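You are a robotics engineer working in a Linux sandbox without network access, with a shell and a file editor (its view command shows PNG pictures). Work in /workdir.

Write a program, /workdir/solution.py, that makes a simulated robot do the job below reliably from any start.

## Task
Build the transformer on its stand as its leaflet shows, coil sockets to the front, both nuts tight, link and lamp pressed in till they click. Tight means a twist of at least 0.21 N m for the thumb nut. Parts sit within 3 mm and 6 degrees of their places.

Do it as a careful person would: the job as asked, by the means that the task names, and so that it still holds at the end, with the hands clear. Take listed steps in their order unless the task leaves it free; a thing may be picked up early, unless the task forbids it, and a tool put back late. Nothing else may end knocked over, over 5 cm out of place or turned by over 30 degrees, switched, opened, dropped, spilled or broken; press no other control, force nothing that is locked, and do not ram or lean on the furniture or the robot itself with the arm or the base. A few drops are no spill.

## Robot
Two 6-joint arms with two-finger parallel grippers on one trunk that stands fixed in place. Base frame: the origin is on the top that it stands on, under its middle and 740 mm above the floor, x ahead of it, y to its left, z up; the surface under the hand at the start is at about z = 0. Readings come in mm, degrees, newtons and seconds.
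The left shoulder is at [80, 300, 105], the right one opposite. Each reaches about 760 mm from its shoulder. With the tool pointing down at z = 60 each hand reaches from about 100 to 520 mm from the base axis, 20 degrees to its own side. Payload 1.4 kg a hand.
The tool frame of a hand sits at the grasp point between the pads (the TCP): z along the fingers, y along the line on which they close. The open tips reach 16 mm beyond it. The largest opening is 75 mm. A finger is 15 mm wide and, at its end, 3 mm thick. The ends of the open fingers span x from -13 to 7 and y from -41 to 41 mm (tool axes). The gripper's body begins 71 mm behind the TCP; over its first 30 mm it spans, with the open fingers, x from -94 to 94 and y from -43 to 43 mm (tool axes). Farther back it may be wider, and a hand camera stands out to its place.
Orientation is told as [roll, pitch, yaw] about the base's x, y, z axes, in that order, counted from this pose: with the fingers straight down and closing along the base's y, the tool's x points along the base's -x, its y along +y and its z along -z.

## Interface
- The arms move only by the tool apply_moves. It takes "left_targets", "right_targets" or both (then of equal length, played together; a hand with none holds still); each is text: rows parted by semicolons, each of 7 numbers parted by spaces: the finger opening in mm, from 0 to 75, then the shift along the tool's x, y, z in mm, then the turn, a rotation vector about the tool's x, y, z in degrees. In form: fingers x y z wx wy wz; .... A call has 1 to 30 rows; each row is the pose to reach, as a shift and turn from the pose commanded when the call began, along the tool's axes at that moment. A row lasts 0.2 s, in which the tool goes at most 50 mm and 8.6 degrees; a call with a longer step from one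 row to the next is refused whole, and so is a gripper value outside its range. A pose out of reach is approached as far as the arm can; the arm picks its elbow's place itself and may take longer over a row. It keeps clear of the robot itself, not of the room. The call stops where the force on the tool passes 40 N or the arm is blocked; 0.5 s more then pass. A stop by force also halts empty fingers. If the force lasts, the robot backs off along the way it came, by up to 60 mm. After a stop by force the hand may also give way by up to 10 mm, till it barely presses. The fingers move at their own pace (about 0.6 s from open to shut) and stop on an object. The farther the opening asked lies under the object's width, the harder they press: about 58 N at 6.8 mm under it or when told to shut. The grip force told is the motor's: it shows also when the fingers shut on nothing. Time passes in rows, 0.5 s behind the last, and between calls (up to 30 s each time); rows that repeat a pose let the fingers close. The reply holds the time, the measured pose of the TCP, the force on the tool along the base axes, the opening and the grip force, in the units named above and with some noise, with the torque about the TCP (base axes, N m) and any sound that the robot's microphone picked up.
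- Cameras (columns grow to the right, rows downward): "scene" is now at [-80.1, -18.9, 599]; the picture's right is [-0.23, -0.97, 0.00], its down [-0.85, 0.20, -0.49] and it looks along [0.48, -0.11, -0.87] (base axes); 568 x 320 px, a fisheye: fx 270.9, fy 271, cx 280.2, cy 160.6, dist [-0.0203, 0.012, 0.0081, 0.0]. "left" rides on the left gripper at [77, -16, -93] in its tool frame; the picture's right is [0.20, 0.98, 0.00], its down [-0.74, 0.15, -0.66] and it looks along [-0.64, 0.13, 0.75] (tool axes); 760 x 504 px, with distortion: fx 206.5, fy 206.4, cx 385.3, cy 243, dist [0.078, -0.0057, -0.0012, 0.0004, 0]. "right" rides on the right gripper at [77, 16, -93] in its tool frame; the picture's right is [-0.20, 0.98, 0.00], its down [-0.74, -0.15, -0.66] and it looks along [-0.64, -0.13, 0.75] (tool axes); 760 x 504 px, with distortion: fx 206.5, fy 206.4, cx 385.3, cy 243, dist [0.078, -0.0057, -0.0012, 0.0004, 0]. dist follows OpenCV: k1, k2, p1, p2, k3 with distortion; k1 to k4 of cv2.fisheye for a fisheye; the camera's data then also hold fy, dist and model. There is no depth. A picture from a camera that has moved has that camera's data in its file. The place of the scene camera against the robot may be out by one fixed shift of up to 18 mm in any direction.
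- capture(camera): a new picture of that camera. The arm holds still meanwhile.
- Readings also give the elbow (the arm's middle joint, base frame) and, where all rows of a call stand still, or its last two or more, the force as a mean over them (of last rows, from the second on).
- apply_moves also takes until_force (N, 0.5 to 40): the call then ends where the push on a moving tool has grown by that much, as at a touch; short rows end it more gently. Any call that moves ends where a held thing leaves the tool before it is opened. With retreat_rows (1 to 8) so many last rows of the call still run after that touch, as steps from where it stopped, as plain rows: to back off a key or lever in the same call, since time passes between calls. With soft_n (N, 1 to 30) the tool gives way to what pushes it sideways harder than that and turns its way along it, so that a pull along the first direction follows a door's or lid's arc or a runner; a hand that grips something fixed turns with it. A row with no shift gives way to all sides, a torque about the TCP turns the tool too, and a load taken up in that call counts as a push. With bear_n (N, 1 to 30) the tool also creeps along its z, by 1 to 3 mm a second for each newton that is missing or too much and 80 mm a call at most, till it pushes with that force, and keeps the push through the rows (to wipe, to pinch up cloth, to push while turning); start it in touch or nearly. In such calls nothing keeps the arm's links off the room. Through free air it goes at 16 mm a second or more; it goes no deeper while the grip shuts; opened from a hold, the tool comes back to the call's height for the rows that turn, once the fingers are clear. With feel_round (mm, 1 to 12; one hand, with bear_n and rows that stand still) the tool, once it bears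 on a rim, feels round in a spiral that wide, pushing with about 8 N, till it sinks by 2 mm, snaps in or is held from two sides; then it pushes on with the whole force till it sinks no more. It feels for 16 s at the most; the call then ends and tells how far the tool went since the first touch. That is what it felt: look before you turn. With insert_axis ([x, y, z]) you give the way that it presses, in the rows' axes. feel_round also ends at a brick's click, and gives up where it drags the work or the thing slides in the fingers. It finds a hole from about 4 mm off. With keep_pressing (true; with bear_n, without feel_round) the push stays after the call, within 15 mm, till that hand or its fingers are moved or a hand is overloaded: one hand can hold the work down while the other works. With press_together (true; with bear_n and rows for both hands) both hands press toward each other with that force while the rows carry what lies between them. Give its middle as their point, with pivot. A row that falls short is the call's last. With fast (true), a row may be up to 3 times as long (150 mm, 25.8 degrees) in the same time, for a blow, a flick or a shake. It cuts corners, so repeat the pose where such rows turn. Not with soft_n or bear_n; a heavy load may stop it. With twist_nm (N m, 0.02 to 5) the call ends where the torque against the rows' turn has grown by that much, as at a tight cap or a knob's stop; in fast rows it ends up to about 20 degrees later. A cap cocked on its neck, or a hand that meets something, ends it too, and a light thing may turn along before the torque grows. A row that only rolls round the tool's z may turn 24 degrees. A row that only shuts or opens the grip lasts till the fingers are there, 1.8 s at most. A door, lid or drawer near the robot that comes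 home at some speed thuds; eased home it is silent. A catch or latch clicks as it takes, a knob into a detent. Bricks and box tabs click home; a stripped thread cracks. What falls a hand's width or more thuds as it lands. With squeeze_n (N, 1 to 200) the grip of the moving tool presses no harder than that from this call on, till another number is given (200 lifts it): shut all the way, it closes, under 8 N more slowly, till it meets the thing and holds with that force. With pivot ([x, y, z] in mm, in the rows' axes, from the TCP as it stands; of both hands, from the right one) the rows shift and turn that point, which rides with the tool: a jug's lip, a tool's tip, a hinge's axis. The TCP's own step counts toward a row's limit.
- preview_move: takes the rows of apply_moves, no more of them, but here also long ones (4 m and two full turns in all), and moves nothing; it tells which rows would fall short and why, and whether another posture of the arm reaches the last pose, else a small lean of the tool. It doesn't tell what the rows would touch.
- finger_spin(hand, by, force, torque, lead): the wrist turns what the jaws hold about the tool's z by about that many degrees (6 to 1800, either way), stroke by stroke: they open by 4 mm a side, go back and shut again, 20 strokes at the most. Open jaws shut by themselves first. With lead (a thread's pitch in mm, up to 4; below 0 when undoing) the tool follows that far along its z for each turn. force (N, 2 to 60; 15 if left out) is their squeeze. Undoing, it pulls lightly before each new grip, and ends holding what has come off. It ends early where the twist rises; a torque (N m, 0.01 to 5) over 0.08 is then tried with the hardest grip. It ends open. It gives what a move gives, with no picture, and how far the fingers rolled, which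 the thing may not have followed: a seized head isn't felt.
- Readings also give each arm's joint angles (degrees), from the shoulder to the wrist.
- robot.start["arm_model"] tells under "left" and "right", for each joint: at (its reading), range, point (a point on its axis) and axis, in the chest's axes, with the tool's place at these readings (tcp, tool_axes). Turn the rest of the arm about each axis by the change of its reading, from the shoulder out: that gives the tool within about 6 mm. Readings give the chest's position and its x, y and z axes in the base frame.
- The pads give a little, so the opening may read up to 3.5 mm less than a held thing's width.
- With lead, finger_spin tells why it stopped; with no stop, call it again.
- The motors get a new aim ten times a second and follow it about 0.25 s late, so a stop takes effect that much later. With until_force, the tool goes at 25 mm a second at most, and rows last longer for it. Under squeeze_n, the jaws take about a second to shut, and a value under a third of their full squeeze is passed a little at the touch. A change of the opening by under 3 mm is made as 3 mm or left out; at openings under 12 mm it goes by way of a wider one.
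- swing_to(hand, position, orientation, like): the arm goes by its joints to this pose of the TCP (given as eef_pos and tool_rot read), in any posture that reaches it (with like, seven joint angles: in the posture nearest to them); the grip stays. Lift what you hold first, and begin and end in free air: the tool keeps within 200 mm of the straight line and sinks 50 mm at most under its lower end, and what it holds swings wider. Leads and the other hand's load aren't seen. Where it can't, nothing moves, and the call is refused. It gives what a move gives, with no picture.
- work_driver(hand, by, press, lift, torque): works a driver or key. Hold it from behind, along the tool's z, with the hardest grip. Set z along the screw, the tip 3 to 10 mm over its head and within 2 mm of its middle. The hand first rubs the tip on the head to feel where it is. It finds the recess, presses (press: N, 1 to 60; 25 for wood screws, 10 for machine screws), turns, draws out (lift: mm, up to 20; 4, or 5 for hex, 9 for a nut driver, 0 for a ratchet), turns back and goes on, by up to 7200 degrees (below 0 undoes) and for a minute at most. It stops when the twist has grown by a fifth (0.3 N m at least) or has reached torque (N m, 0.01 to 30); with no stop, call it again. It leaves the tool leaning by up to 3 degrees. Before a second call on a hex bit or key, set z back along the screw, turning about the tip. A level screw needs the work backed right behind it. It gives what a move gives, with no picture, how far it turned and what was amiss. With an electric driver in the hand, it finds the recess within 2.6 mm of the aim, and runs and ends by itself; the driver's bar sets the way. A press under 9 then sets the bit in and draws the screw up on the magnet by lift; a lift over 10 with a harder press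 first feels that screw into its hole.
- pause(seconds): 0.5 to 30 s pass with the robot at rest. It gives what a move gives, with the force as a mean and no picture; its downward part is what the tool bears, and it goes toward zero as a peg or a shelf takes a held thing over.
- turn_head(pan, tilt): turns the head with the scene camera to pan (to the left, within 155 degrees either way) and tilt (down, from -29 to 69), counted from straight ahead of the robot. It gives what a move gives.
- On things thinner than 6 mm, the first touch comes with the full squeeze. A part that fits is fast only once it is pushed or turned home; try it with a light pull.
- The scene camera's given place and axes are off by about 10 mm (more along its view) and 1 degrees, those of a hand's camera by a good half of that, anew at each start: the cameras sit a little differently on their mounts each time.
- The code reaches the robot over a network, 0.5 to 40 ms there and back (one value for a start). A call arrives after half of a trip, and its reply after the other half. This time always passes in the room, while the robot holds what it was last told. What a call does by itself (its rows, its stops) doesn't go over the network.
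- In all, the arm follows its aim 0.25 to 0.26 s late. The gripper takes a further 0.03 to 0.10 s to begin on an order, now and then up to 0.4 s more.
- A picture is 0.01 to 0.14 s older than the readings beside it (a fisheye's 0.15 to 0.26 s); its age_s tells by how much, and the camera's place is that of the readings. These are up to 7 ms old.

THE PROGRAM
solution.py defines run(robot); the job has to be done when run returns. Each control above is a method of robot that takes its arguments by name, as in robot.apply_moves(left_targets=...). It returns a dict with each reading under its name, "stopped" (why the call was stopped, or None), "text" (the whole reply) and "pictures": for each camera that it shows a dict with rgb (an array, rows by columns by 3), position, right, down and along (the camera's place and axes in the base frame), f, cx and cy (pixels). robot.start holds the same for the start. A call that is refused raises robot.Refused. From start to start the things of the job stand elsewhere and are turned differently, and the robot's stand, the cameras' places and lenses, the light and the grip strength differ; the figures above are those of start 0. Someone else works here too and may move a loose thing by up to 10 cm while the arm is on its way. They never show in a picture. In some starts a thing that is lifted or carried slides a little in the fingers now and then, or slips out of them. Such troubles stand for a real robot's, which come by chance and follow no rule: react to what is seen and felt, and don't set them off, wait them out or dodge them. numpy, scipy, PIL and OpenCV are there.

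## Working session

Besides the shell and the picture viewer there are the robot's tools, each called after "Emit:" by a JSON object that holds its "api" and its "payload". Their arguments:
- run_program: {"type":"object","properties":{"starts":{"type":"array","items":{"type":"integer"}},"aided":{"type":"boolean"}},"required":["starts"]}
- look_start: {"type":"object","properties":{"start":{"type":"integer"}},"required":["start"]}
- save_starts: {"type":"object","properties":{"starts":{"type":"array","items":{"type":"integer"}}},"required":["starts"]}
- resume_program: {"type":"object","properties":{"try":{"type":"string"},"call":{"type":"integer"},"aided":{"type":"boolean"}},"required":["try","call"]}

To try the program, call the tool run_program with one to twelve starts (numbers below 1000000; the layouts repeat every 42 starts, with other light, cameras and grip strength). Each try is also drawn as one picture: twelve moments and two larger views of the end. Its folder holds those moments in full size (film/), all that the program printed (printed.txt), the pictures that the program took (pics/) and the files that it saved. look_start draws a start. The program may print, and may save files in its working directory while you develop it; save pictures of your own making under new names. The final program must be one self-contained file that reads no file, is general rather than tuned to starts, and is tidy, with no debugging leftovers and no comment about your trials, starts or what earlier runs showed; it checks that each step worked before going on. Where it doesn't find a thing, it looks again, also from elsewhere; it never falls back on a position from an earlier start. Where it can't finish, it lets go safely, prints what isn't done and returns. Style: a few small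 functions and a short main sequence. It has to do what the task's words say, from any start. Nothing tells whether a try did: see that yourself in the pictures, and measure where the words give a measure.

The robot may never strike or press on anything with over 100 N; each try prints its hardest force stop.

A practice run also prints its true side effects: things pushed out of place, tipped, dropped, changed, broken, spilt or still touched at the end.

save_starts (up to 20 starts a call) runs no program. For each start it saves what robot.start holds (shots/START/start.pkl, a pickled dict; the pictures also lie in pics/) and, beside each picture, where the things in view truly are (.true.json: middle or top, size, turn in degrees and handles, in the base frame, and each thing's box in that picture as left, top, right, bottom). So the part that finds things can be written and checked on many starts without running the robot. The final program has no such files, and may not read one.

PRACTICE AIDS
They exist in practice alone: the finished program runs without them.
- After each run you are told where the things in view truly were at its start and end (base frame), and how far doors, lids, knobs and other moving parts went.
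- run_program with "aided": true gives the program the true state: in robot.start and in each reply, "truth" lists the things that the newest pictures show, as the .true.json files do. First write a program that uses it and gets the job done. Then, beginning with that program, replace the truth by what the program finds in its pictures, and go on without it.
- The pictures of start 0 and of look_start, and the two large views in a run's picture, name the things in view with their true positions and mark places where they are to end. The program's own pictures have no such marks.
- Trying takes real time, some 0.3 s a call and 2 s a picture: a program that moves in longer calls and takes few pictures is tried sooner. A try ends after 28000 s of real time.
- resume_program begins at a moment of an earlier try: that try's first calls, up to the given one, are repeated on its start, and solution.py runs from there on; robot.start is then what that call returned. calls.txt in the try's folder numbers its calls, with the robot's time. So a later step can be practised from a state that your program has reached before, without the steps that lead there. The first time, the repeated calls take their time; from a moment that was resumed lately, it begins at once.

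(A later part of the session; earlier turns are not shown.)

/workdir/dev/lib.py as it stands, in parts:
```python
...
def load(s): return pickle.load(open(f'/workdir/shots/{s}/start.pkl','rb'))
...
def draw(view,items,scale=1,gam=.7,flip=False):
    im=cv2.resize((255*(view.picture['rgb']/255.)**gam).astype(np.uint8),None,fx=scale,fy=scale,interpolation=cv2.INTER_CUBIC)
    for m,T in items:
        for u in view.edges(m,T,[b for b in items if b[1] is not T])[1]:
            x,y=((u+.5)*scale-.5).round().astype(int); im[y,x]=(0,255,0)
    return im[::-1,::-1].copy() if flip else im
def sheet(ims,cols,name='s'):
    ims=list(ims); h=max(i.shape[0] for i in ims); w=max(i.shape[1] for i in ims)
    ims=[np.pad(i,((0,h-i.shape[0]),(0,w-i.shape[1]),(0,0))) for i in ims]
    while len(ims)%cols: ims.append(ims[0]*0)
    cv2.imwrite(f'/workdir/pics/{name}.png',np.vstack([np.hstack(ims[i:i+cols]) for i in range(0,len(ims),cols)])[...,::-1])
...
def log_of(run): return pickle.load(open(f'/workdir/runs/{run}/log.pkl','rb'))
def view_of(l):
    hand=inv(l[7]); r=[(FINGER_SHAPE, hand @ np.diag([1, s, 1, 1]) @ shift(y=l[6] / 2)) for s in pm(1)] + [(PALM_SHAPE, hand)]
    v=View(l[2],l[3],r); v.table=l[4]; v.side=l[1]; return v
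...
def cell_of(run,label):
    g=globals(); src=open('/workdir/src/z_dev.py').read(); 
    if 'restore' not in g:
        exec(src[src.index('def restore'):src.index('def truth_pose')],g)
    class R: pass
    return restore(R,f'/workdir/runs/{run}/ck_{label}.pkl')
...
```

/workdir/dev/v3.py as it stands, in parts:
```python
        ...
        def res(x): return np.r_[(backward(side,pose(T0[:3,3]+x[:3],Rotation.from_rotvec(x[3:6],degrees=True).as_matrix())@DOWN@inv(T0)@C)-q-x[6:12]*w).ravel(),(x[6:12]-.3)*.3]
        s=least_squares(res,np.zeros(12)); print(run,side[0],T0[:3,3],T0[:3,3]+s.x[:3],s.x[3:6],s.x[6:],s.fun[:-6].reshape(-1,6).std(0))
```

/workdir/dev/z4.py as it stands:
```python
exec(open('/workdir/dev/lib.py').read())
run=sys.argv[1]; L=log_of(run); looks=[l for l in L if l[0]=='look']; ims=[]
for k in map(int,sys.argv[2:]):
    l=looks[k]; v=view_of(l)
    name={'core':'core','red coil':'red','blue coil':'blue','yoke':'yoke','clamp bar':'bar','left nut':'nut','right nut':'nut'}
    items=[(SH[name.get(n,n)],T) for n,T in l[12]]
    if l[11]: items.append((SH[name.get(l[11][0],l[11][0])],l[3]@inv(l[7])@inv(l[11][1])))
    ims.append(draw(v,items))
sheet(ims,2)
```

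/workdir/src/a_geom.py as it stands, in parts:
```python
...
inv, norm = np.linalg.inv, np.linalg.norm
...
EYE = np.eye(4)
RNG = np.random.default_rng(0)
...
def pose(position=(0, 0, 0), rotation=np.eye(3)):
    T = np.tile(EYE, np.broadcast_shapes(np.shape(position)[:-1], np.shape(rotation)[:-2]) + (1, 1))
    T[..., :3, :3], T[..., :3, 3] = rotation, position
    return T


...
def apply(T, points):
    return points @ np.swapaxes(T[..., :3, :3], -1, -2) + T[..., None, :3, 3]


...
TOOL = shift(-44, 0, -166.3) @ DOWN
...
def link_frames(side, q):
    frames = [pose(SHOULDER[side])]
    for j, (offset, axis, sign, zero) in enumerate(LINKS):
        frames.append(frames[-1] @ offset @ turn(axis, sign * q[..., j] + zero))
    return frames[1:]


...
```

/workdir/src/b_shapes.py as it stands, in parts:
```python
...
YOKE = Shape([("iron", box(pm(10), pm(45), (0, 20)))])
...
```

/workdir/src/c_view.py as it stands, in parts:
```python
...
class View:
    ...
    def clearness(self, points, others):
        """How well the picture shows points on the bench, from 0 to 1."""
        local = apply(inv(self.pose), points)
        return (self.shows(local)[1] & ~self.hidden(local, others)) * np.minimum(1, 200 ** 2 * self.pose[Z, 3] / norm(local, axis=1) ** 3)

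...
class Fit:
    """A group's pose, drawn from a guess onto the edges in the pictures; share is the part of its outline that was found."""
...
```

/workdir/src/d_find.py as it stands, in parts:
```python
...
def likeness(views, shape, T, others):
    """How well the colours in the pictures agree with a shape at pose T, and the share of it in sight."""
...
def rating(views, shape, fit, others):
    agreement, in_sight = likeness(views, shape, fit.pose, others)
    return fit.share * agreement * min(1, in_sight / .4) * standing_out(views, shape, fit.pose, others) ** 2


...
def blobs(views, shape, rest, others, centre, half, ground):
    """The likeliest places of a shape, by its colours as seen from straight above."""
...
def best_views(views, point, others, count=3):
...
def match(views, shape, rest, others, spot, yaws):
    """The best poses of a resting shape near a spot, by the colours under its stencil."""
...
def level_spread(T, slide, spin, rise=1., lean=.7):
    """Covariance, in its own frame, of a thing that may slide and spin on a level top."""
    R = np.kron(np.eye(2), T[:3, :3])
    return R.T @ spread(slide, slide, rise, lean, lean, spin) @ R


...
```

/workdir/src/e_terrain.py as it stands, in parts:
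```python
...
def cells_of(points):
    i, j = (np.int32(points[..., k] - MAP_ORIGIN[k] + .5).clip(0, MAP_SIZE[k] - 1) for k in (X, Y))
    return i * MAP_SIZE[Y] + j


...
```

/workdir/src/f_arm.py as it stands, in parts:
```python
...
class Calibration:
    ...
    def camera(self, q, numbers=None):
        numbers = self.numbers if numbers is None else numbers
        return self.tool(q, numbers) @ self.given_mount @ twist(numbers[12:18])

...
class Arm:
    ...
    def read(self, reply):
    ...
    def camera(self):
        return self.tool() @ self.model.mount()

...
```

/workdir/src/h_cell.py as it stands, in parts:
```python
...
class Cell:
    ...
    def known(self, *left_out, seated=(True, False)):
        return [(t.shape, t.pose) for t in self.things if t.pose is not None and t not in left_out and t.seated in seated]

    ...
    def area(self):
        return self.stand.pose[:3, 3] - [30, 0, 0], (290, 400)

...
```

```bash
cd /workdir; export OMP_NUM_THREADS=1 OPENBLAS_NUM_THREADS=1; cat > dev/z11.py <<'E'
exec(open('/workdir/dev/lib.py').read())
hit,free=pickle.load(open('/workdir/dev/probe2.pkl','rb')); n=len(hit); A=hit+free; grp=np.array([h[0] for h in A])
Fs=[np.array([link_frames(h[1],h[2])[k] for h in A]) for k in range(6)]; T=Fs[5]@TOOL
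G=link_frames('right',np.array([-60,-10,85,78,0,0.]))[1]; U=np.where((grp==2)[:,None,None],G,Fs[1])
def seg(p,a,b):
    t=np.clip(((p-a)*(b-a)).sum(-1)/(((b-a)**2).sum(-1)+1e-9),0,1); return norm(p-a-t[...,None]*(b-a),axis=-1)
def dist(x):
    cr,r1,r2,r3,r4,wx,wr,fr,fz, py,pz,pr, sr,ur,ux, m0,m1,mr,mt, br,bx=x
    S=np.array([(78,17,-114,cr)]+[(a,s*42,-64,r1) for a in(-80,-10) for s in(1,-1)]+[(-8,s*36,-2,r2) for s in(1,-1)]+[(-44,0,-140,r3),(-44,0,-200,r4)])
    p=np.concatenate([apply(T,S[:,:3]),apply(Fs[4],np.array([[wx,0,0]])),apply(Fs[2],np.array([[t,0,fz] for t in (245,200,150,100,50)]))],1); R=np.r_[S[:,3],wr,[fr]*5]
    u=apply(U,np.array([[ux,0,0],[ux,0,264],[0,0,0]]))
    D=np.stack([seg(p,np.array([60,-300-py,pz]),np.array([60,-300+py,pz]))-pr,seg(p,u[:,2:],u[:,2:])-sr,seg(p,u[:,:1],u[:,1:2])-ur,seg(p,np.array([m0,0,0]),np.array([m1,0,mt]))-mr,seg(p,np.array([bx,0,0]),np.array([bx,0,20]))-br],-1)-R[:,None]
    D[grp<2,10:,1:3]=99
    return D
x0=np.array([27,30,22,36,36,65,40,40,60, 70,22,38, 46,25,12, 15,15,25,600, 45,30.])
def res(x):
    g=dist(x).min((1,2)); return np.r_[g[:n]/3,g[n:].clip(None,0)/2,(x-x0)/30]
best=None
for k in range(6):
    s=least_squares(res,(x0 if best is None else best.x)+(k>0)*RNG.normal(0,8,len(x0)),loss='soft_l1',max_nfev=40)
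    if best is None or s.cost<best.cost: best=s
x=best.x; print(best.cost,dict(zip('cr,r1,r2,r3,r4,wx,wr,fr,fz,py,pz,pr,sr,ur,ux,m0,m1,mr,mt,br,bx'.split(','),x.round().tolist()))); D=dist(x); g=D.min((1,2))
for k in range(3): print(k,'hit',np.percentile(g[:n][grp[:n]==k],[0,5,25,50,75,90,95,100]).round(),'free',np.percentile(g[n:][grp[n:]==k],[0,2,5,25]).round())
print(np.bincount(D[:n].reshape(n,-1).argmin(1),minlength=D[0].size).reshape(-1,5).T)
for i in np.argsort(-g[:n])[:10]: print(g[i].round(),np.unravel_index(D[i].argmin(),D[i].shape),hit[i][1],hit[i][2].round(),T[i,:3,3].round())
E
python dev/z11.py | sed 's/np.int64//g'
```

```text
517.678330508918 {'cr': 28.0, 'r1': 31.0, 'r2': 26.0, 'r3': 36.0, 'r4': 30.0, 'wx': 80.0, 'wr': 35.0, 'fr': 29.0, 'fz': 39.0, 'py': 76.0, 'pz': 34.0, 'pr': 34.0, 'sr': 42.0, 'ur': 31.0, 'ux': 4.0, 'm0': 37.0, 'm1': 131.0, 'mr': -15.0, 'mt': 595.0, 'br': 56.0, 'bx': -7.0}
0 hit [-9. -6. -2.  0.  3.  6.  8. 10.] free [-10.  -3.   1.  15.]
1 hit [-19.  -9.  -3.   1.   6.  10.  21.  56.] free [-8. -5. -3.  5.]
2 hit [-25. -10.  -3.  -0.   3.   7.  10.  32.] free [-2. -1.  2. 15.]
[[11  8 12  2  3 36 42  0  0  0  0  0  0  0  0]
 [40 10 11 24 39 16 13  4  0  0  0  0  0  0  0]
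 [77 16 26  0  4  3 17  0  0 19  0  0  0  0  0]
 [ 0  3  1  6  0  2  2  9  2  9  3  0 11 38 11]
 [ 2  3  2  1  0  4  2  0  0  0  0  0  0  0  0]]
56.0 ((13), (3)) right [ 72.  37.  81.  32. -45.  45.] [ 80. 202.  94.]
52.0 ((12), (3)) right [ 73.  31.  94.   4. -47. -66.] [129. 252.  89.]
37.0 ((9), (3)) right [ 75. -21. 140.  17.   6.  84.] [121.  30. 102.]
34.0 ((13), (3)) right [ 94.  38.  67.  54.   0. -77.] [ 67. 214.  78.]
32.0 ((0), (0)) left [-76.  63.  34.  57. -29. -46.] [ 249. -249.   26.]
30.0 ((0), (2)) left [-76.  45.  46.  44.  -1. -72.] [ 174. -302.  161.]
25.0 ((13), (3)) right [79. 35. 84. 14. -4. 92.] [121. 289.  97.]
23.0 ((3), (4)) right [ 77.  11. 127.  84. -42.  79.] [ -44. -113.  104.]
23.0 ((14), (3)) left [-80.  64.  32.  26. -34. -26.] [ 254. -350.   99.]
20.0 ((12), (3)) right [ 77.  30.  68.  39. -19.  38.] [ 96. 232. 169.]
```

```bash
cd /workdir; export OMP_NUM_THREADS=1 OPENBLAS_NUM_THREADS=1; python - <<'E'
s=open('/workdir/dev/z11.py').read()
s=s.replace("    D[grp<2,10:,1:3]=99\n","""    D[grp<2,10:,1:3]=99
    m=p*[1,-1,1]; v=apply(G,np.array([[ux,0,0],[ux,0,264]]))
    D=np.concatenate([D,(np.min([seg(m,np.array([60,-300-py,pz]),np.array([60,-300+py,pz]))-pr,seg(m,v[0],v[0])-sr,seg(m,v[0],v[1])-ur],0)-R+99*(grp==2)[:,None])[...,None]],-1)
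""").replace("reshape(-1,5)","reshape(-1,6)").replace("15,15,25,600, 45,30.","0,0,15,600, 45,10.")
open('/workdir/dev/z11.py','w').write(s)
E
python dev/z11.py | sed 's/np.int64//g'
```

```text
465.6077974050633 {'cr': 27.0, 'r1': 30.0, 'r2': 25.0, 'r3': 34.0, 'r4': 44.0, 'wx': 81.0, 'wr': 38.0, 'fr': 40.0, 'fz': 60.0, 'py': 75.0, 'pz': 34.0, 'pr': 36.0, 'sr': 43.0, 'ur': 32.0, 'ux': 3.0, 'm0': 46.0, 'm1': -212.0, 'mr': 14.0, 'mt': 586.0, 'br': 50.0, 'bx': 3.0}
0 hit [-9. -6. -2.  0.  3.  6.  8. 11.] free [-11.  -3.   1.  14.]
1 hit [-18.  -8.  -4.   0.   4.   6.   7.   9.] free [-4. -1. -1. 11.]
2 hit [-26.  -9.  -3.   0.   4.   9.  16.  33.] free [-7.  2.  6. 18.]
[[12  8 12  3  3 38 41  0  0  0  0  0  0  0  0]
 [42 10 11 24 38 15 13  3  1  1  0  0  0  0  0]
 [77 19 30  0  4  3 17  0  3 47  0  0  0  0  0]
 [ 6  6  2  1  1 11  5  0  2  6  0  0  0  0  0]
 [ 1  3  1  0  0  5  3  0  0  0  0  0  0  0  0]
 [ 0  2  2  0  0  7  2  0  0  3  0  0  0  0  0]]
33.0 ((0), (1)) left [-80.  47.  50.  39. -35. -57.] [ 226. -286.  127.]
32.0 ((0), (0)) left [-76.  63.  34.  57. -29. -46.] [ 249. -249.   26.]
29.0 ((0), (2)) left [-76.  45.  46.  44.  -1. -72.] [ 174. -302.  161.]
25.0 ((9), (2)) left [-84.  33.  54.  61. -28. -41.] [ 162. -193.  183.]
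24.0 ((9), (2)) left [-84.  40.  38.  85.   6.  23.] [ 110. -147.  171.]
21.0 ((9), (2)) left [-84.  37.  54.  66. -21.  51.] [ 207. -170.  164.]
20.0 ((8), (2)) left [-80.  64.  32.  26. -34. -26.] [ 254. -350.   99.]
19.0 ((9), (2)) left [-83.  40.  53.  52. -50. -17.] [ 242. -193.  174.]
18.0 ((9), (2)) left [-84.  37.  74.  39. -29. -97.] [ 161. -246.   82.]
16.0 ((8), (2)) left [-81.  60.  35.  36. -40. -32.] [ 248. -312.  104.]
```

```bash
cd /workdir; export OMP_NUM_THREADS=1 OPENBLAS_NUM_THREADS=1; awk '/^plan yoke/{p=1} p' runs/020_start15/notes.txt | cut -c1-130 | head -48; n=$(grep -B3 "joint 4" runs/020_start15/notes.txt | grep ^look | head -1 | cut -d' ' -f2); echo $n; python dev/z4.py 020_start15 $((n-3)) $((n-2)) $((n-1)) $n
```

```text
plan yoke 17.0 left 0 [ 1.   -0.    0.   -0.   -0.5  -0.87  0.    6.25 20.83] 0.0 True
look 43 left 0.54 128 fix [-0.21  0.08  0.22]
track yoke 0.76 66 0.99 [ 0.04 -0.09  0.32 -0.03 -0.01  0.01]
settle 0 [0.82 0.2  1.98]
look 44 left 0.54 108 fix [0.04 0.29 0.1 ]
track yoke 0.76 62 0.99 [ 0.06 -0.02 -0.01  0.05  0.04 -0.05]
settle 2 [ 0.66 -0.07 -0.69]
settle 2 [-0.53 -0.32 -0.19]
width 19.6
grip 0.76 [-0.68 -0.5  -0.59 -0.03  0.14 -0.33]
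look 45 left 0.55 127 fix [-0.54  0.43 -0.78]
suits 4.733401627497799
grip 0.55 [-0.12 -0.2  -0.05  0.   -0.11 -0.05]
look 46 left 0.58 354 fix [-0.29 -0.47 -0.55]
miss [-2.25 -1.86 10.19 -2.17 -1.86 10.22]
settle 1 [-0.21  0.53  0.32 -0.33  0.53  0.27]
grip 0.58 [ 5.48 -0.13 -0.83 -0.02 -4.8   0.46]
look 47 left 0.55 340 fix [-0.69 -0.52 -0.85]
miss [-0.92  4.12  0.25 -0.82  3.99 -3.03]
settle 4 [-0.04 -0.46  0.47  0.04 -0.46  0.42]
grip 0.52 [ 1.54  0.01 -1.69  0.01  1.84  0.12]
look 48 left 0.54 345 fix [-0.41 -0.61 -0.86]
miss [0.12 2.21 0.73 0.32 2.2  1.86]
settle 9 [-0.06  0.65  0.46  0.11  0.65  0.62]
lower 3.5 0 [-0.03  0.57  3.54]
lower -2.0 0 [ 0.3  -1.19  1.75]
grip 0.44 [-1.23 -0.13 -0.92 -0.02  0.91  0.22]
look 49 left 0.57 344 fix [-0.39 -0.22 -1.05]
miss [-1.    0.05  4.59 -0.92  0.05  5.27]
settle 0 [-0.18 -0.97 -0.69 -0.05 -0.97 -0.85]
grip 0.51 [ 2.46  0.05 -2.59  0.02  1.37  0.16]
look 50 left 0.57 343 fix [ 0.02 -0.26 -1.4 ]
miss [ 0.16  2.85 -0.42  0.34  2.84  0.43]
settle 7 [-0.14  0.61 -0.31 -0.17  0.61 -0.29]
lower 2.7 0 [-0.16  0.6   2.7 ]
lower -2.0 0 [ 1.17 -1.05  0.69]
grip 0.5 [ 7.9   0.05 -5.03  0.03 -3.5   0.29]
look 51 left 0.58 336 fix [-0.33 -0.48 -0.8 ]
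miss [-0.47  8.4   6.68 -0.33  8.32  4.21]
settle 1 [-0.29 -0.87  1.09 -0.28 -0.87  0.95]
grip 0.57 [  4.02  -0.46   2.35  -0.24 -40.36  -0.49]
look 52 left 0.57 324 fix [-0.39 -0.78 -0.42]
miss [ -0.45  -7.78   6.55  -0.51 -17.42 -19.5 ]
said ['left hand out of reach, approached as far as the arm can: row 5 (row 5: joint 4 at its end (1 is at the shoulder); short by
mishap the left arm was stopped: out of reach
ck mishap260 260
suits inf
grip 0.26 [-0.  0. -0.  0.  0. -0.]
52
```

View /workdir/pics/s.png

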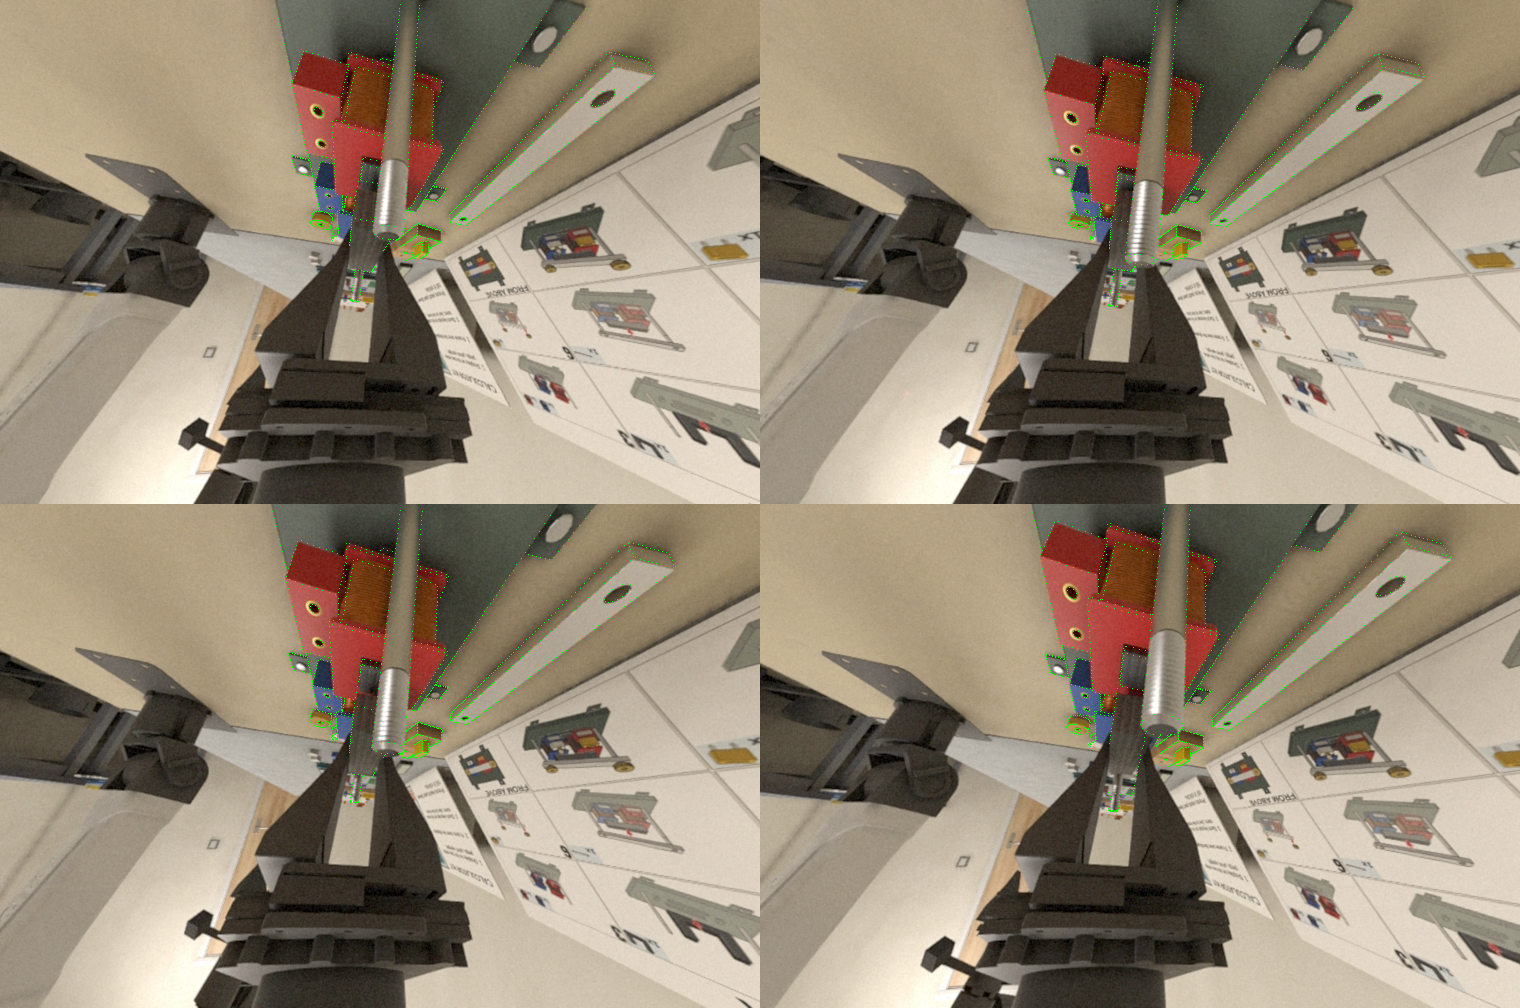

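```bash
cd /workdir; export OMP_NUM_THREADS=1 OPENBLAS_NUM_THREADS=1; cat > dev/z12.py <<'E'
exec(open('/workdir/dev/lib.py').read())
for run in sys.argv[1:]:
    L=log_of(run); print('==',run); n=0; k=0
    for i,l in enumerate(L):
        if l[0]=='width': k=0
        if l[0]=='look': n+=1
        if l[0]=='grip':
            k+=1; name=L[i+1][11][0] if L[i+1][0]=='look' else '?'
            if norm(l[2][:3])>2 or norm(l[2][3:])>3 or l[1]<.4: print('  ',n,name,k,l[1],l[2].round(1),L[i+1][6])
E
python dev/z12.py 020_start{36,5,9,40,7,4,18,3,0}
```

```text
== 020_start36
   25 blue coil 2 0.65 [ 0.8  0.2  1.9 -0.1 -2.2 -0.1] 47.8
== 020_start5
   29 red coil 4 0.66 [ 0.8 -0.   2.5 -0.1 -1.7 -0.1] 47.6
== 020_start9
   23 core 4 0.6 [ 2.4 -0.   0.8 -0.3 -0.5 -0.2] 19.8
== 020_start40
== 020_start7
   12 core 2 0.76 [2.7 0.1 2.5 0.5 0.3 0. ] 20.0
   18 red coil 2 0.64 [ 2.7  0.   3.5 -0.1  1.8 -0.3] 47.7
   73 link 2 0.54 [ 1.5  0.3 -2.9 -0.1  1.2  0.2] 28.9
== 020_start4
   119 lamp 1 0.47 [-1.2  0.5  4.6 -0.3 -3.6  0.1] 16.8
== 020_start18
   30 core 2 0.65 [ 3.3 -0.1  2.7 -0.3 -0.2  0.4] 19.8
   32 core 4 0.6 [ 5.1  0.   4.9 -0.   1.4  0.3] 19.8
== 020_start3
   20 link 1 0.32 [ 2.   0.   1.3  0.   0.2 -0. ] 23.2
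   21 link 2 0.26 [ 0.  0.  0. -0. -0.  0.] 23.2
   36 red coil 1 0.62 [ 2.6 -0.3  1.  -0.1  0.5 -0.1] 47.2
   41 red coil 2 0.64 [ 0.6 -0.   1.  -0.2  3.6 -0. ] 47.6
   66 yoke 7 0.52 [ 0.6 -0.2 -3.4  0.  -4.1 -0.1] 19.6
   67 yoke 8 0.56 [ 0.8 -0.1 -2.3  0.1  1.  -0.1] 19.6
   70 yoke 11 0.48 [ 2.  -0.2 -1.6 -0.2  3.3  0. ] 19.6
   71 yoke 12 0.39 [ 1.3  0.2  1.  -0.2 -0.4 -0.1] 19.6
   77 yoke 3 0.39 [ 0.  -0.   0.2  0.   0.2  0.1] 19.6
   102 right nut 1 0.75 [-0.9  0.  -0.9 -0.   4.6  0. ] 26.8
== 020_start0
   31 red coil 1 0.24 [-0. -0.  0.  0.  0. -0.] 48.9
   32 red coil 2 0.22 [-0. -0.  0.  0.  0. -0.] 48.9
   33 red coil 3 0.21 [-0. -0.  0.  0.  0. -0.] 48.6
   34 red coil 4 0.21 [-0. -0.  0.  0.  0. -0.] 48.6
   35 red coil 5 0.22 [-0. -0.  0.  0.  0. -0.] 48.6
   36 red coil 6 0.27 [-0. -0.  0.  0.  0. -0.] 48.6
   37 red coil 7 0.21 [-0. -0.  0.  0.  0. -0.] 48.6
   38 red coil 8 0.21 [-0. -0.  0.  0.  0. -0.] 48.6
   39 red coil 9 0.28 [-0. -0.  0.  0.  0. -0.] 48.6
   40 red coil 10 0.28 [-0. -0.  0.  0.  0. -0.] 48.6
   41 red coil 11 0.25 [-0. -0.  0.  0.  0. -0.] 48.6
   42 red coil 12 0.22 [-0. -0.  0.  0.  0. -0.] 48.6
```

```bash
cd /workdir; export OMP_NUM_THREADS=1 OPENBLAS_NUM_THREADS=1; awk '/^plan red/{p=1} p' runs/020_start0/notes.txt | cut -c1-130 | head -14; awk '/^plan link/{p=1} p' runs/020_start3/notes.txt | cut -c1-130 | head -34;  python dev/z4.py 020_start0 29 30 31 33; cp pics/s.png pics/a.png; python dev/z4.py 020_start3 19 20 21 22
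```

```text
plan red coil 44.0 left 0 [ 1.    0.   -0.   -0.   -0.38 -0.92  0.    4.02 51.7 ] 9.999999999999998 True
look 29 left 0.52 202 fix [ 0.2  -0.09  0.42]
track red coil 0.61 176 0.93 [-0.32 -0.28 -0.4  -0.13 -0.17  0.43]
settle 0 [ 0.75 -1.31  1.35]
look 30 left 0.49 166 fix [ 0.02 -0.13  0.24]
track red coil 0.56 162 0.93 [-0.39 -0.77  0.    0.05 -0.1   0.18]
settle 0 [-0.46 -0.46 -0.11]
settle 1 [-0.19 -0.77  0.26]
width 48.9
grip 0.24 [-0. -0.  0.  0.  0. -0.]
look 31 left 0.62 96 fix [-0.36  0.26  0.12]
suits 10.451391843073576
grip 0.22 [-0. -0.  0.  0.  0. -0.]
look 32 left 0.41 164 fix [0. 0. 0.]
plan link 80.0 right 2 [-0.    0.   -1.   -0.97 -0.26  0.   17.07 13.24 25.5 ] -9.999999999999998 False
plan link 54.0 right 2 [-0.    0.   -1.   -0.97 -0.26  0.   15.14 12.72 25.5 ] 0.0 False
plan link 57.0 right 2 [-0.    0.   -1.   -0.97 -0.26  0.   15.14 12.72 25.5 ] 0.0 False
look 18 right 0.50 263 fix [-0.3  -0.   -0.29]
track link 0.57 61 0.95 [ 0.11  0.19 -0.18 -0.33 -0.01  0.12]
settle 0 [ 0.45 -0.    0.12]
look 19 right 0.45 206 fix [ 0.13 -0.66 -0.48]
track link 0.51 52 0.94 [ 0.04 -0.08  0.12 -0.14 -0.03  0.25]
settle 0 [ 0.21 -0.77  0.4 ]
settle 2 [0.6  0.52 0.32]
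width 23.2
grip 0.32 [ 2.01  0.03  1.34  0.02  0.17 -0.01]
look 20 right 0.51 261 fix [-0.19  0.05 -0.81]
grip 0.26 [ 0.  0.  0. -0. -0.  0.]
look 21 right 0.33 39 fix [0. 0. 0.]
settle 1 [ 1.02 -0.08  0.03]
lower 8.0 0 [ 0.99 -0.08  8.02]
lower 2.0 0 [-0.22 -0.02  1.83]
lower -2.0 0 [ 0.18 -0.01 -0.36]
look 22 right 0.27 27 fix [0. 0. 0.]
track link 0.51 52 0.92 [ 0.53 -3.21 -0.14 -0.17  0.13  0.28]
plan lamp 29.0 right 0 [  0.     1.    -0.     0.92  -0.    -0.38 -11.55   0.    27.28] 0.0 True
plan core 25.0 right 0 [  0.     1.    -0.     0.71  -0.    -0.71  -2.83 -35.    62.83] 0.0 True
look 23 right 0.69 135 fix [ 0.24  0.04 -0.38]
track core 0.72 161 0.87 [-0.53  0.61  0.68  0.31  0.1   0.5 ]
settle 0 [0.07 1.78 1.2 ]
look 24 right 0.63 134 fix [ 0.06  0.34 -0.35]
track core 0.75 185 0.9 [ 0.39 -0.04 -0.3  -0.13  0.13 -0.49]
settle 3 [-0.45 -0.1   0.56]
settle 2 [-0.38 -0.17 -0.14]
width 19.8
said ['stopped in row 6 (right hand): the held thing left the tool; the commanded pose is now the measured one']
mishap the right arm was stopped: stopped in row 6 (right hand): the held thing left the tool; the commanded pose is now the measu
ck mishap81 81
```

View /workdir/pics/a.png

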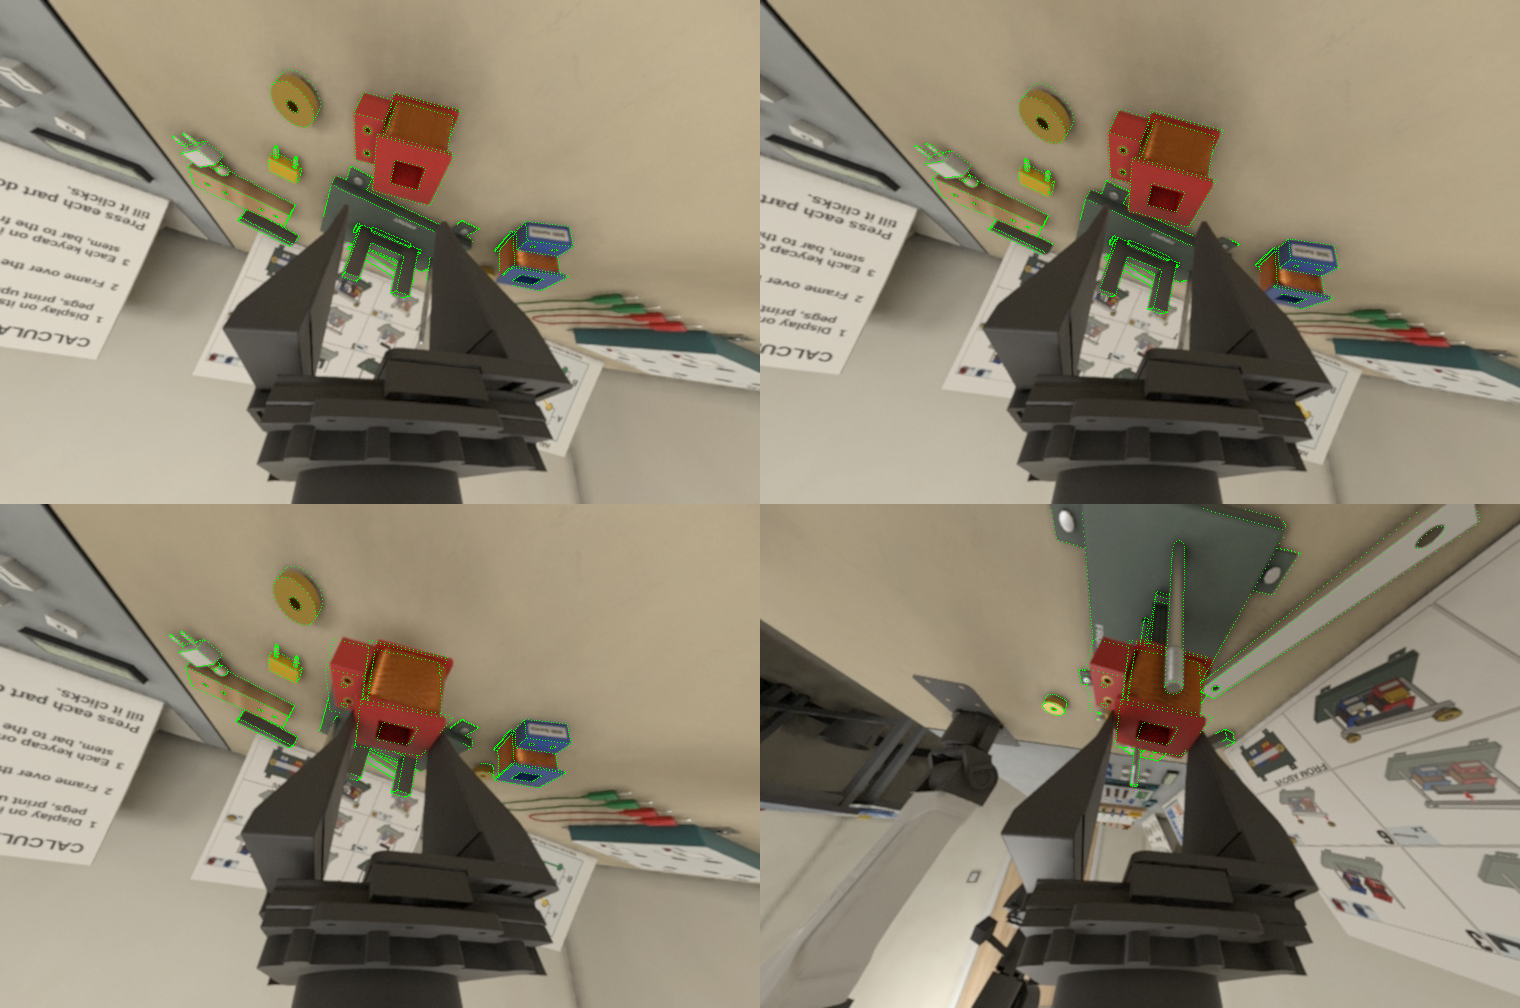

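View /workdir/pics/s.png

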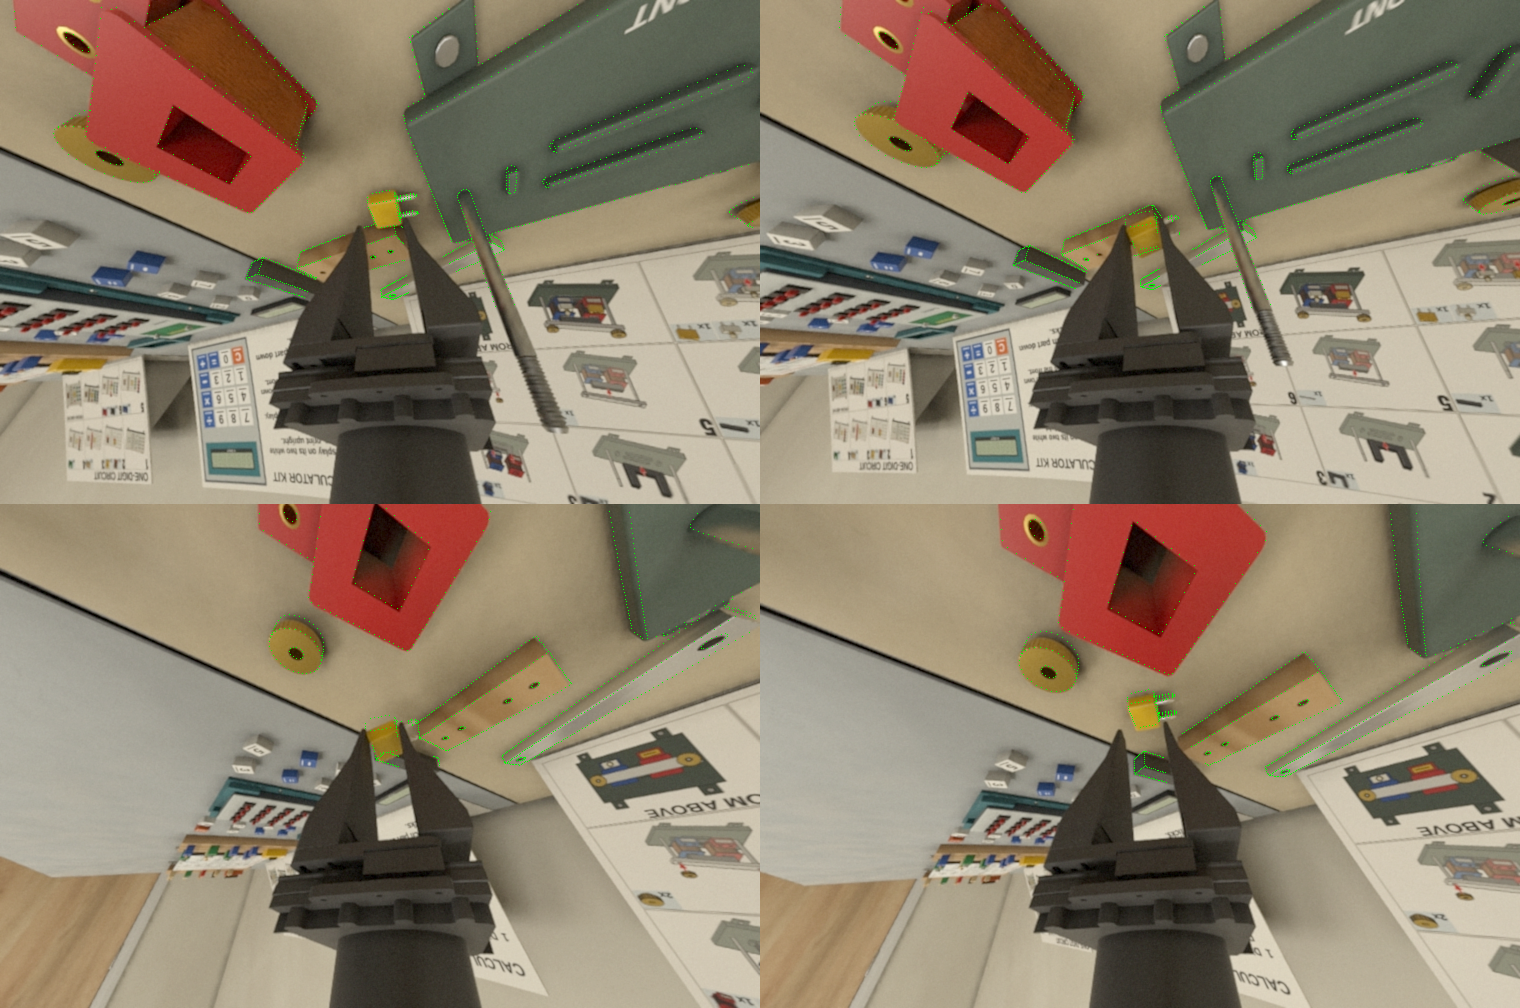

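```bash
cd /workdir; export OMP_NUM_THREADS=1 OPENBLAS_NUM_THREADS=1; grep -B14 -A3 "mishap the lamp is not" runs/020_start5/notes.txt | cut -c1-130; n=$(grep -B3 "mishap the lamp is not" runs/020_start5/notes.txt | grep ^look | head -1 | cut -d' ' -f2); grep -h "^find yoke" runs/020_start4/notes.txt | tr '\n' ';'; echo;  grep -h "^find yoke" runs/020_start18/notes.txt | tr '\n' ';'; python dev/z4.py 020_start5 $((n-1)) $n; cp pics/s.png pics/a.png; grep -B5 "mishap the red coil is not" runs/020_start36/notes.txt | cut -c1-130;  grep -B5 "mishap the right nut is not" runs/020_start40/notes.txt | cut -c1-130; cat dev/y6.py
```

```text
miss [-0.18 -0.    0.17 -0.37 -0.01  0.1 ]
lower 16.5 0 [ 0.01 -0.03 16.46]
lower 10.5 0 [ 0.66 -0.44 11.28]
lower 5.2 0 [ 0.81 -0.64  6.23]
inserted lamp 0
press 6 [ 0.2   0.32 -1.08  0.38 -0.09 -0.01] [1.3, 1.7, 6.3]
press 9 [-0.46  0.7  -2.27  0.52  0.11  0.21] [0.9, 1.0, 7.8]
press 12 [-1.13  0.75 -3.3   0.32  0.44  0.33] [-1.1, 2.0, 10.3]
press 15 [-1.77  0.41 -4.63  0.18  0.66  0.46] [0.0, 2.6, 13.5]
press 18 [-2.5   0.46 -7.01 -0.06  0.97  0.45] [1.8, 2.0, 14.5]
said ['heard: snap']
press 21 [ -4.48   0.6  -10.89  -0.22   1.62   1.09] [1.7, 4.0, 14.1]
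look 85 right 0.51 562 fix [ 0.18 -0.52 -0.15]
track lamp 0.49 43 -0.16 [-0.42 -2.34  0.59  0.35  0.    0.79]
mishap the lamp is not where it was
ck mishap722 722
find lamp 0 None 0
look 86 right 0.69 663 fix [ 0.2  -0.06  0.05]
find yoke 0.28 [ 458.34 -468.51   -0.01] 0;find yoke 0.27 [ 459.13 -477.68   -0.35] 1;find yoke 0.14 [ 460.84 -477.57    0.01] 2;find yoke 0.14 [ 460.84 -477.57    0.01] 2;find yoke 0.14 [ 460.84 -477.57    0.01] 2;find yoke 0.14 [ 460.84 -477.57    0.01] 2;find yoke 0.14 [ 460.84 -477.57    0.01] 2;find yoke 0.14 [ 460.84 -477.57    0.01] 2;find yoke 0 None 0;find yoke 0.12 [377.45  -0.79  -0.02] 0;find yoke 0.02 [364.75 -18.59  -0.03] 1;find yoke 0.08 [402.94 -63.31   0.01] 0;find yoke 0.17 [ 452.15 -460.33    0.13] 0;find yoke 0.27 [ 459.93 -479.42   -1.05] 1;find yoke 0.11 [ 460.72 -479.47   -1.16] 2;find yoke 0.64 [ 146.71 -181.86   -0.06] 0;find yoke 0 None 0;find yoke 0.73 [ 221.3  -205.33   -0.26] 0;
find yoke 0.05 [ 461.15 -541.03   -0.16] 0;find yoke 0.18 [ 464.1  -553.42   -0.47] 0;find yoke 0.0 None 0;find yoke 0.0 None 0;find yoke 0.0 None 0;find yoke 0.0 None 0;find yoke 0.0 None 0;find yoke 0.0 None 0;find yoke 0 None 0;find yoke 0.1 [352.96 -82.78  -0.03] 0;find yoke 0.0 None 0;find yoke 0.0 None 0;find yoke 0.1 [ 455.61 -544.7     0.05] 0;find yoke 0.07 [ 462.95 -556.61    0.27] 1;find yoke 0.08 [ 462.92 -555.54    0.23] 1;find yoke 0.08 [ 462.92 -555.55    0.23] 1;find yoke 0.08 [ 462.92 -555.55    0.23] 1;find yoke 0.08 [ 462.92 -555.55    0.23] 1;find yoke 0.08 [ 462.92 -555.55    0.23] 1;find yoke 0.11 [ 462.8  -552.68   -0.78] 1;find yoke 0 None 0;find yoke 0.02 [383.07 -63.53   0.  ] 0;find yoke 0.03 [371.03 -89.56   0.  ] 0;find yoke 0.04 [ 368.84 -115.68   -0.03] 0;find yoke 0.21 [ 463.59 -541.98    0.12] 0;find yoke 0.16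 [ 464.6  -551.34    0.19] 1;find yoke 0.13 [ 465.69 -556.9    -0.13] 2;find yoke 0.13 [ 465.69 -556.9    -0.13] 2;find yoke 0.13 [ 465.08 -556.67    0.12] 2;find yoke 0.13 [ 465.08 -556.67    0.12] 2;find yoke 0.13 [ 465.08 -556.67    0.12] 2;find yoke 0.13 [ 465.08 -556.67    0.12] 2;find yoke 0 None 0;find yoke 0.17 [ 204.59 -169.68    0.01] 0;find yoke 0.03 [ 288.54 -150.87    0.16] 0;find yoke 0.57 [ 194.64 -166.08   -0.17] 1;seated core [ 0.15 -0.18  0.03 -0.01 -0.11 -0.13]
ck core 42
plan red coil 20.0 right 0 [ 1.  0.  0.  0.  0. -1.  0.  0. 42.] 0.0 True
look 14 right 0.65 381 fix [-0.09 -0.15 -0.12]
track red coil 0.05 13 -0.19 [ 1.74 -1.2   0.04  0.01  0.04  0.56]
mishap the red coil is not where it was
stroke 0 -0.18 [-0.62  0.79  1.3  -0.3  -0.04  0.02] 40.3 True
ck left 355
plan right nut 20.0 right 0 [-0.71  0.71  0.    0.35  0.35 -0.87 -5.13 -5.13 20.06] 0.0 True
look 59 right 0.00 0 fix [0. 0. 0.]
track right nut 0.01 1 -0.2 [ 0.08 -0.1   0.   -0.   -0.   -0.  ]
mishap the right nut is not where it was
exec(open('/workdir/dev/lib.py').read())
q=np.array([-85.91,42.96,74.75,57,-44.76,97.48]); print(joint_room('left',q), norm(link_frames('left',q)[3][:2,3]-SHOULDER['left'][:2]), 20 + 264 * np.sin(np.radians(q[..., 1])) + np.hypot(245, 60) * np.sin(np.radians(q[..., 1] + q[..., 2] - 13.8)))
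ims=[]
for r in sys.argv[1:]:
    c=cell_of(r,'survey'); L=log_of(r); V=[]
    for l in L:
        if l[0]=='find': break
        if l[0]=='look' and l[8]:
            v=view_of(l); v.pose=c.arms[l[1]].model.camera(l[5]); V.append(v)
    old={t.name:t.pose for t in c.things}
    for t in c.things[1:]: t.pose=None
    c.map_ground(V); im=np.dstack([c.ground.clip(0,60)*4,c.litter*200,c.bare*90]).astype(np.uint8); out=[]
    for t in c.things[1:]:
        rt,T=search(V,t.shape,t.rests[:2 if t.shape is LINK else 1],c.known(),*c.area(),c.ground)
        out.append(f"{t.name[:4]} {rt:.2f} {-1 if T is None else norm(T[:3,3]-old[t.name][:3,3]):.0f}")
        if rt>.15: t.pose=T
        if t.pose is not None: cv2.polylines(im,[cv2.convexHull(np.int32(apply(t.pose,t.shape.corners)[:,1::-1]-MAP_ORIGIN[::-1]))],True,(255,255,255),2)
    print(r,*out,sep=' | ')
    ims.append(cv2.resize(im[::-1,::-1][50:800,350:1650],None,fx=.4,fy=.4,interpolation=cv2.INTER_AREA))
sheet(ims,3)
```

View /workdir/pics/a.png

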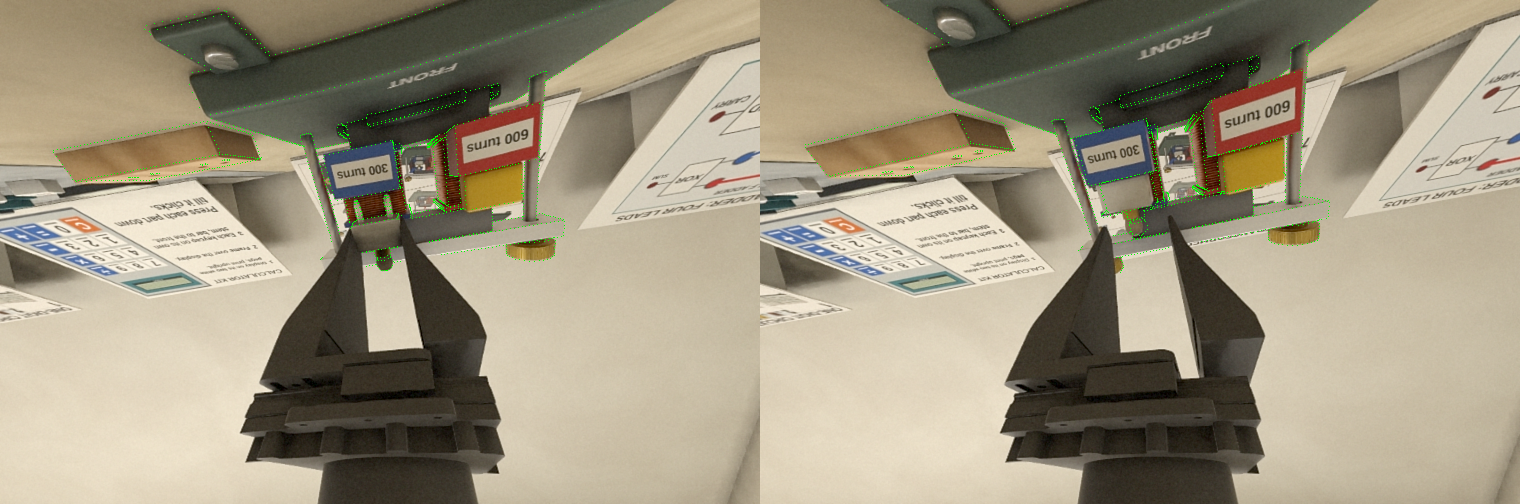

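```bash
cd /workdir; export OMP_NUM_THREADS=1 OPENBLAS_NUM_THREADS=1; cat > dev/z13.py <<'E'
exec(open('/workdir/dev/lib.py').read())
ims=[]
for r,p in (('020_start4',(146,-182)),('020_start18',(194,-166))):
    c=cell_of(r,'survey'); L=log_of(r); V=[]
    for l in L:
        if l[0]=='plan': break
        if l[0]=='look' and l[8]:
            v=view_of(l); v.pose=c.arms[l[1]].model.camera(l[5]); V.append(v)
    y=c.parts[3]; y.pose=None; p=np.array([*p,10.])
    print(r,len(V),[round(float(v.clearness(p[None],c.known())[0]),2) for v in V], c.ground.ravel()[cells_of(p)])
    print(np.round(blobs(V,YOKE,y.rests[0],c.known(),*c.area(),c.ground)).tolist())
    near=best_views(V,p,c.known())
    for g in match(near,YOKE,y.rests[0],c.known(),p+[0,0,10],np.arange(0,360,6)):
        f=Fit(near,[(YOKE,EYE)],g,g,level_spread(g,8,10),c.known(),(8,5,3,2,2)); print(f.pose[:3,3],f.share,likeness(near,YOKE,f.pose,c.known()),rating(near,YOKE,f,c.known()))
    ims+=[draw(v,c.known()+[(YOKE,f.pose)]) for v in near[:2]]
sheet(ims,2)
E
python dev/z13.py
```

```text
020_start4 21 [0.0, 0.0, 0.38, 0.0, 0.46, 0.0, 0.4, 0.0, 0.0, 0.1, 0.0, 0.0, 0.28, 0.0, 0.09, 0.17, 0.2, 0.22, 0.33, 0.51, 0.0] 0.0
[[53.0, 264.0, 20.0], [458.0, -476.0, 20.0], [165.0, -176.0, 20.0], [48.0, -414.0, 20.0], [35.0, -376.0, 20.0], [368.0, -156.0, 20.0], [273.0, -181.0, 20.0], [278.0, -144.0, 20.0]]Traceback (most recent call last):
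  File "/workdir/dev/z13.py", line 15, in <module>
    ims+=[draw(v,c.known()+[(YOKE,f.pose)]) for v in near[:2]]
                                  ^
NameError: name 'f' is not defined. Did you mean: '_f'?
```

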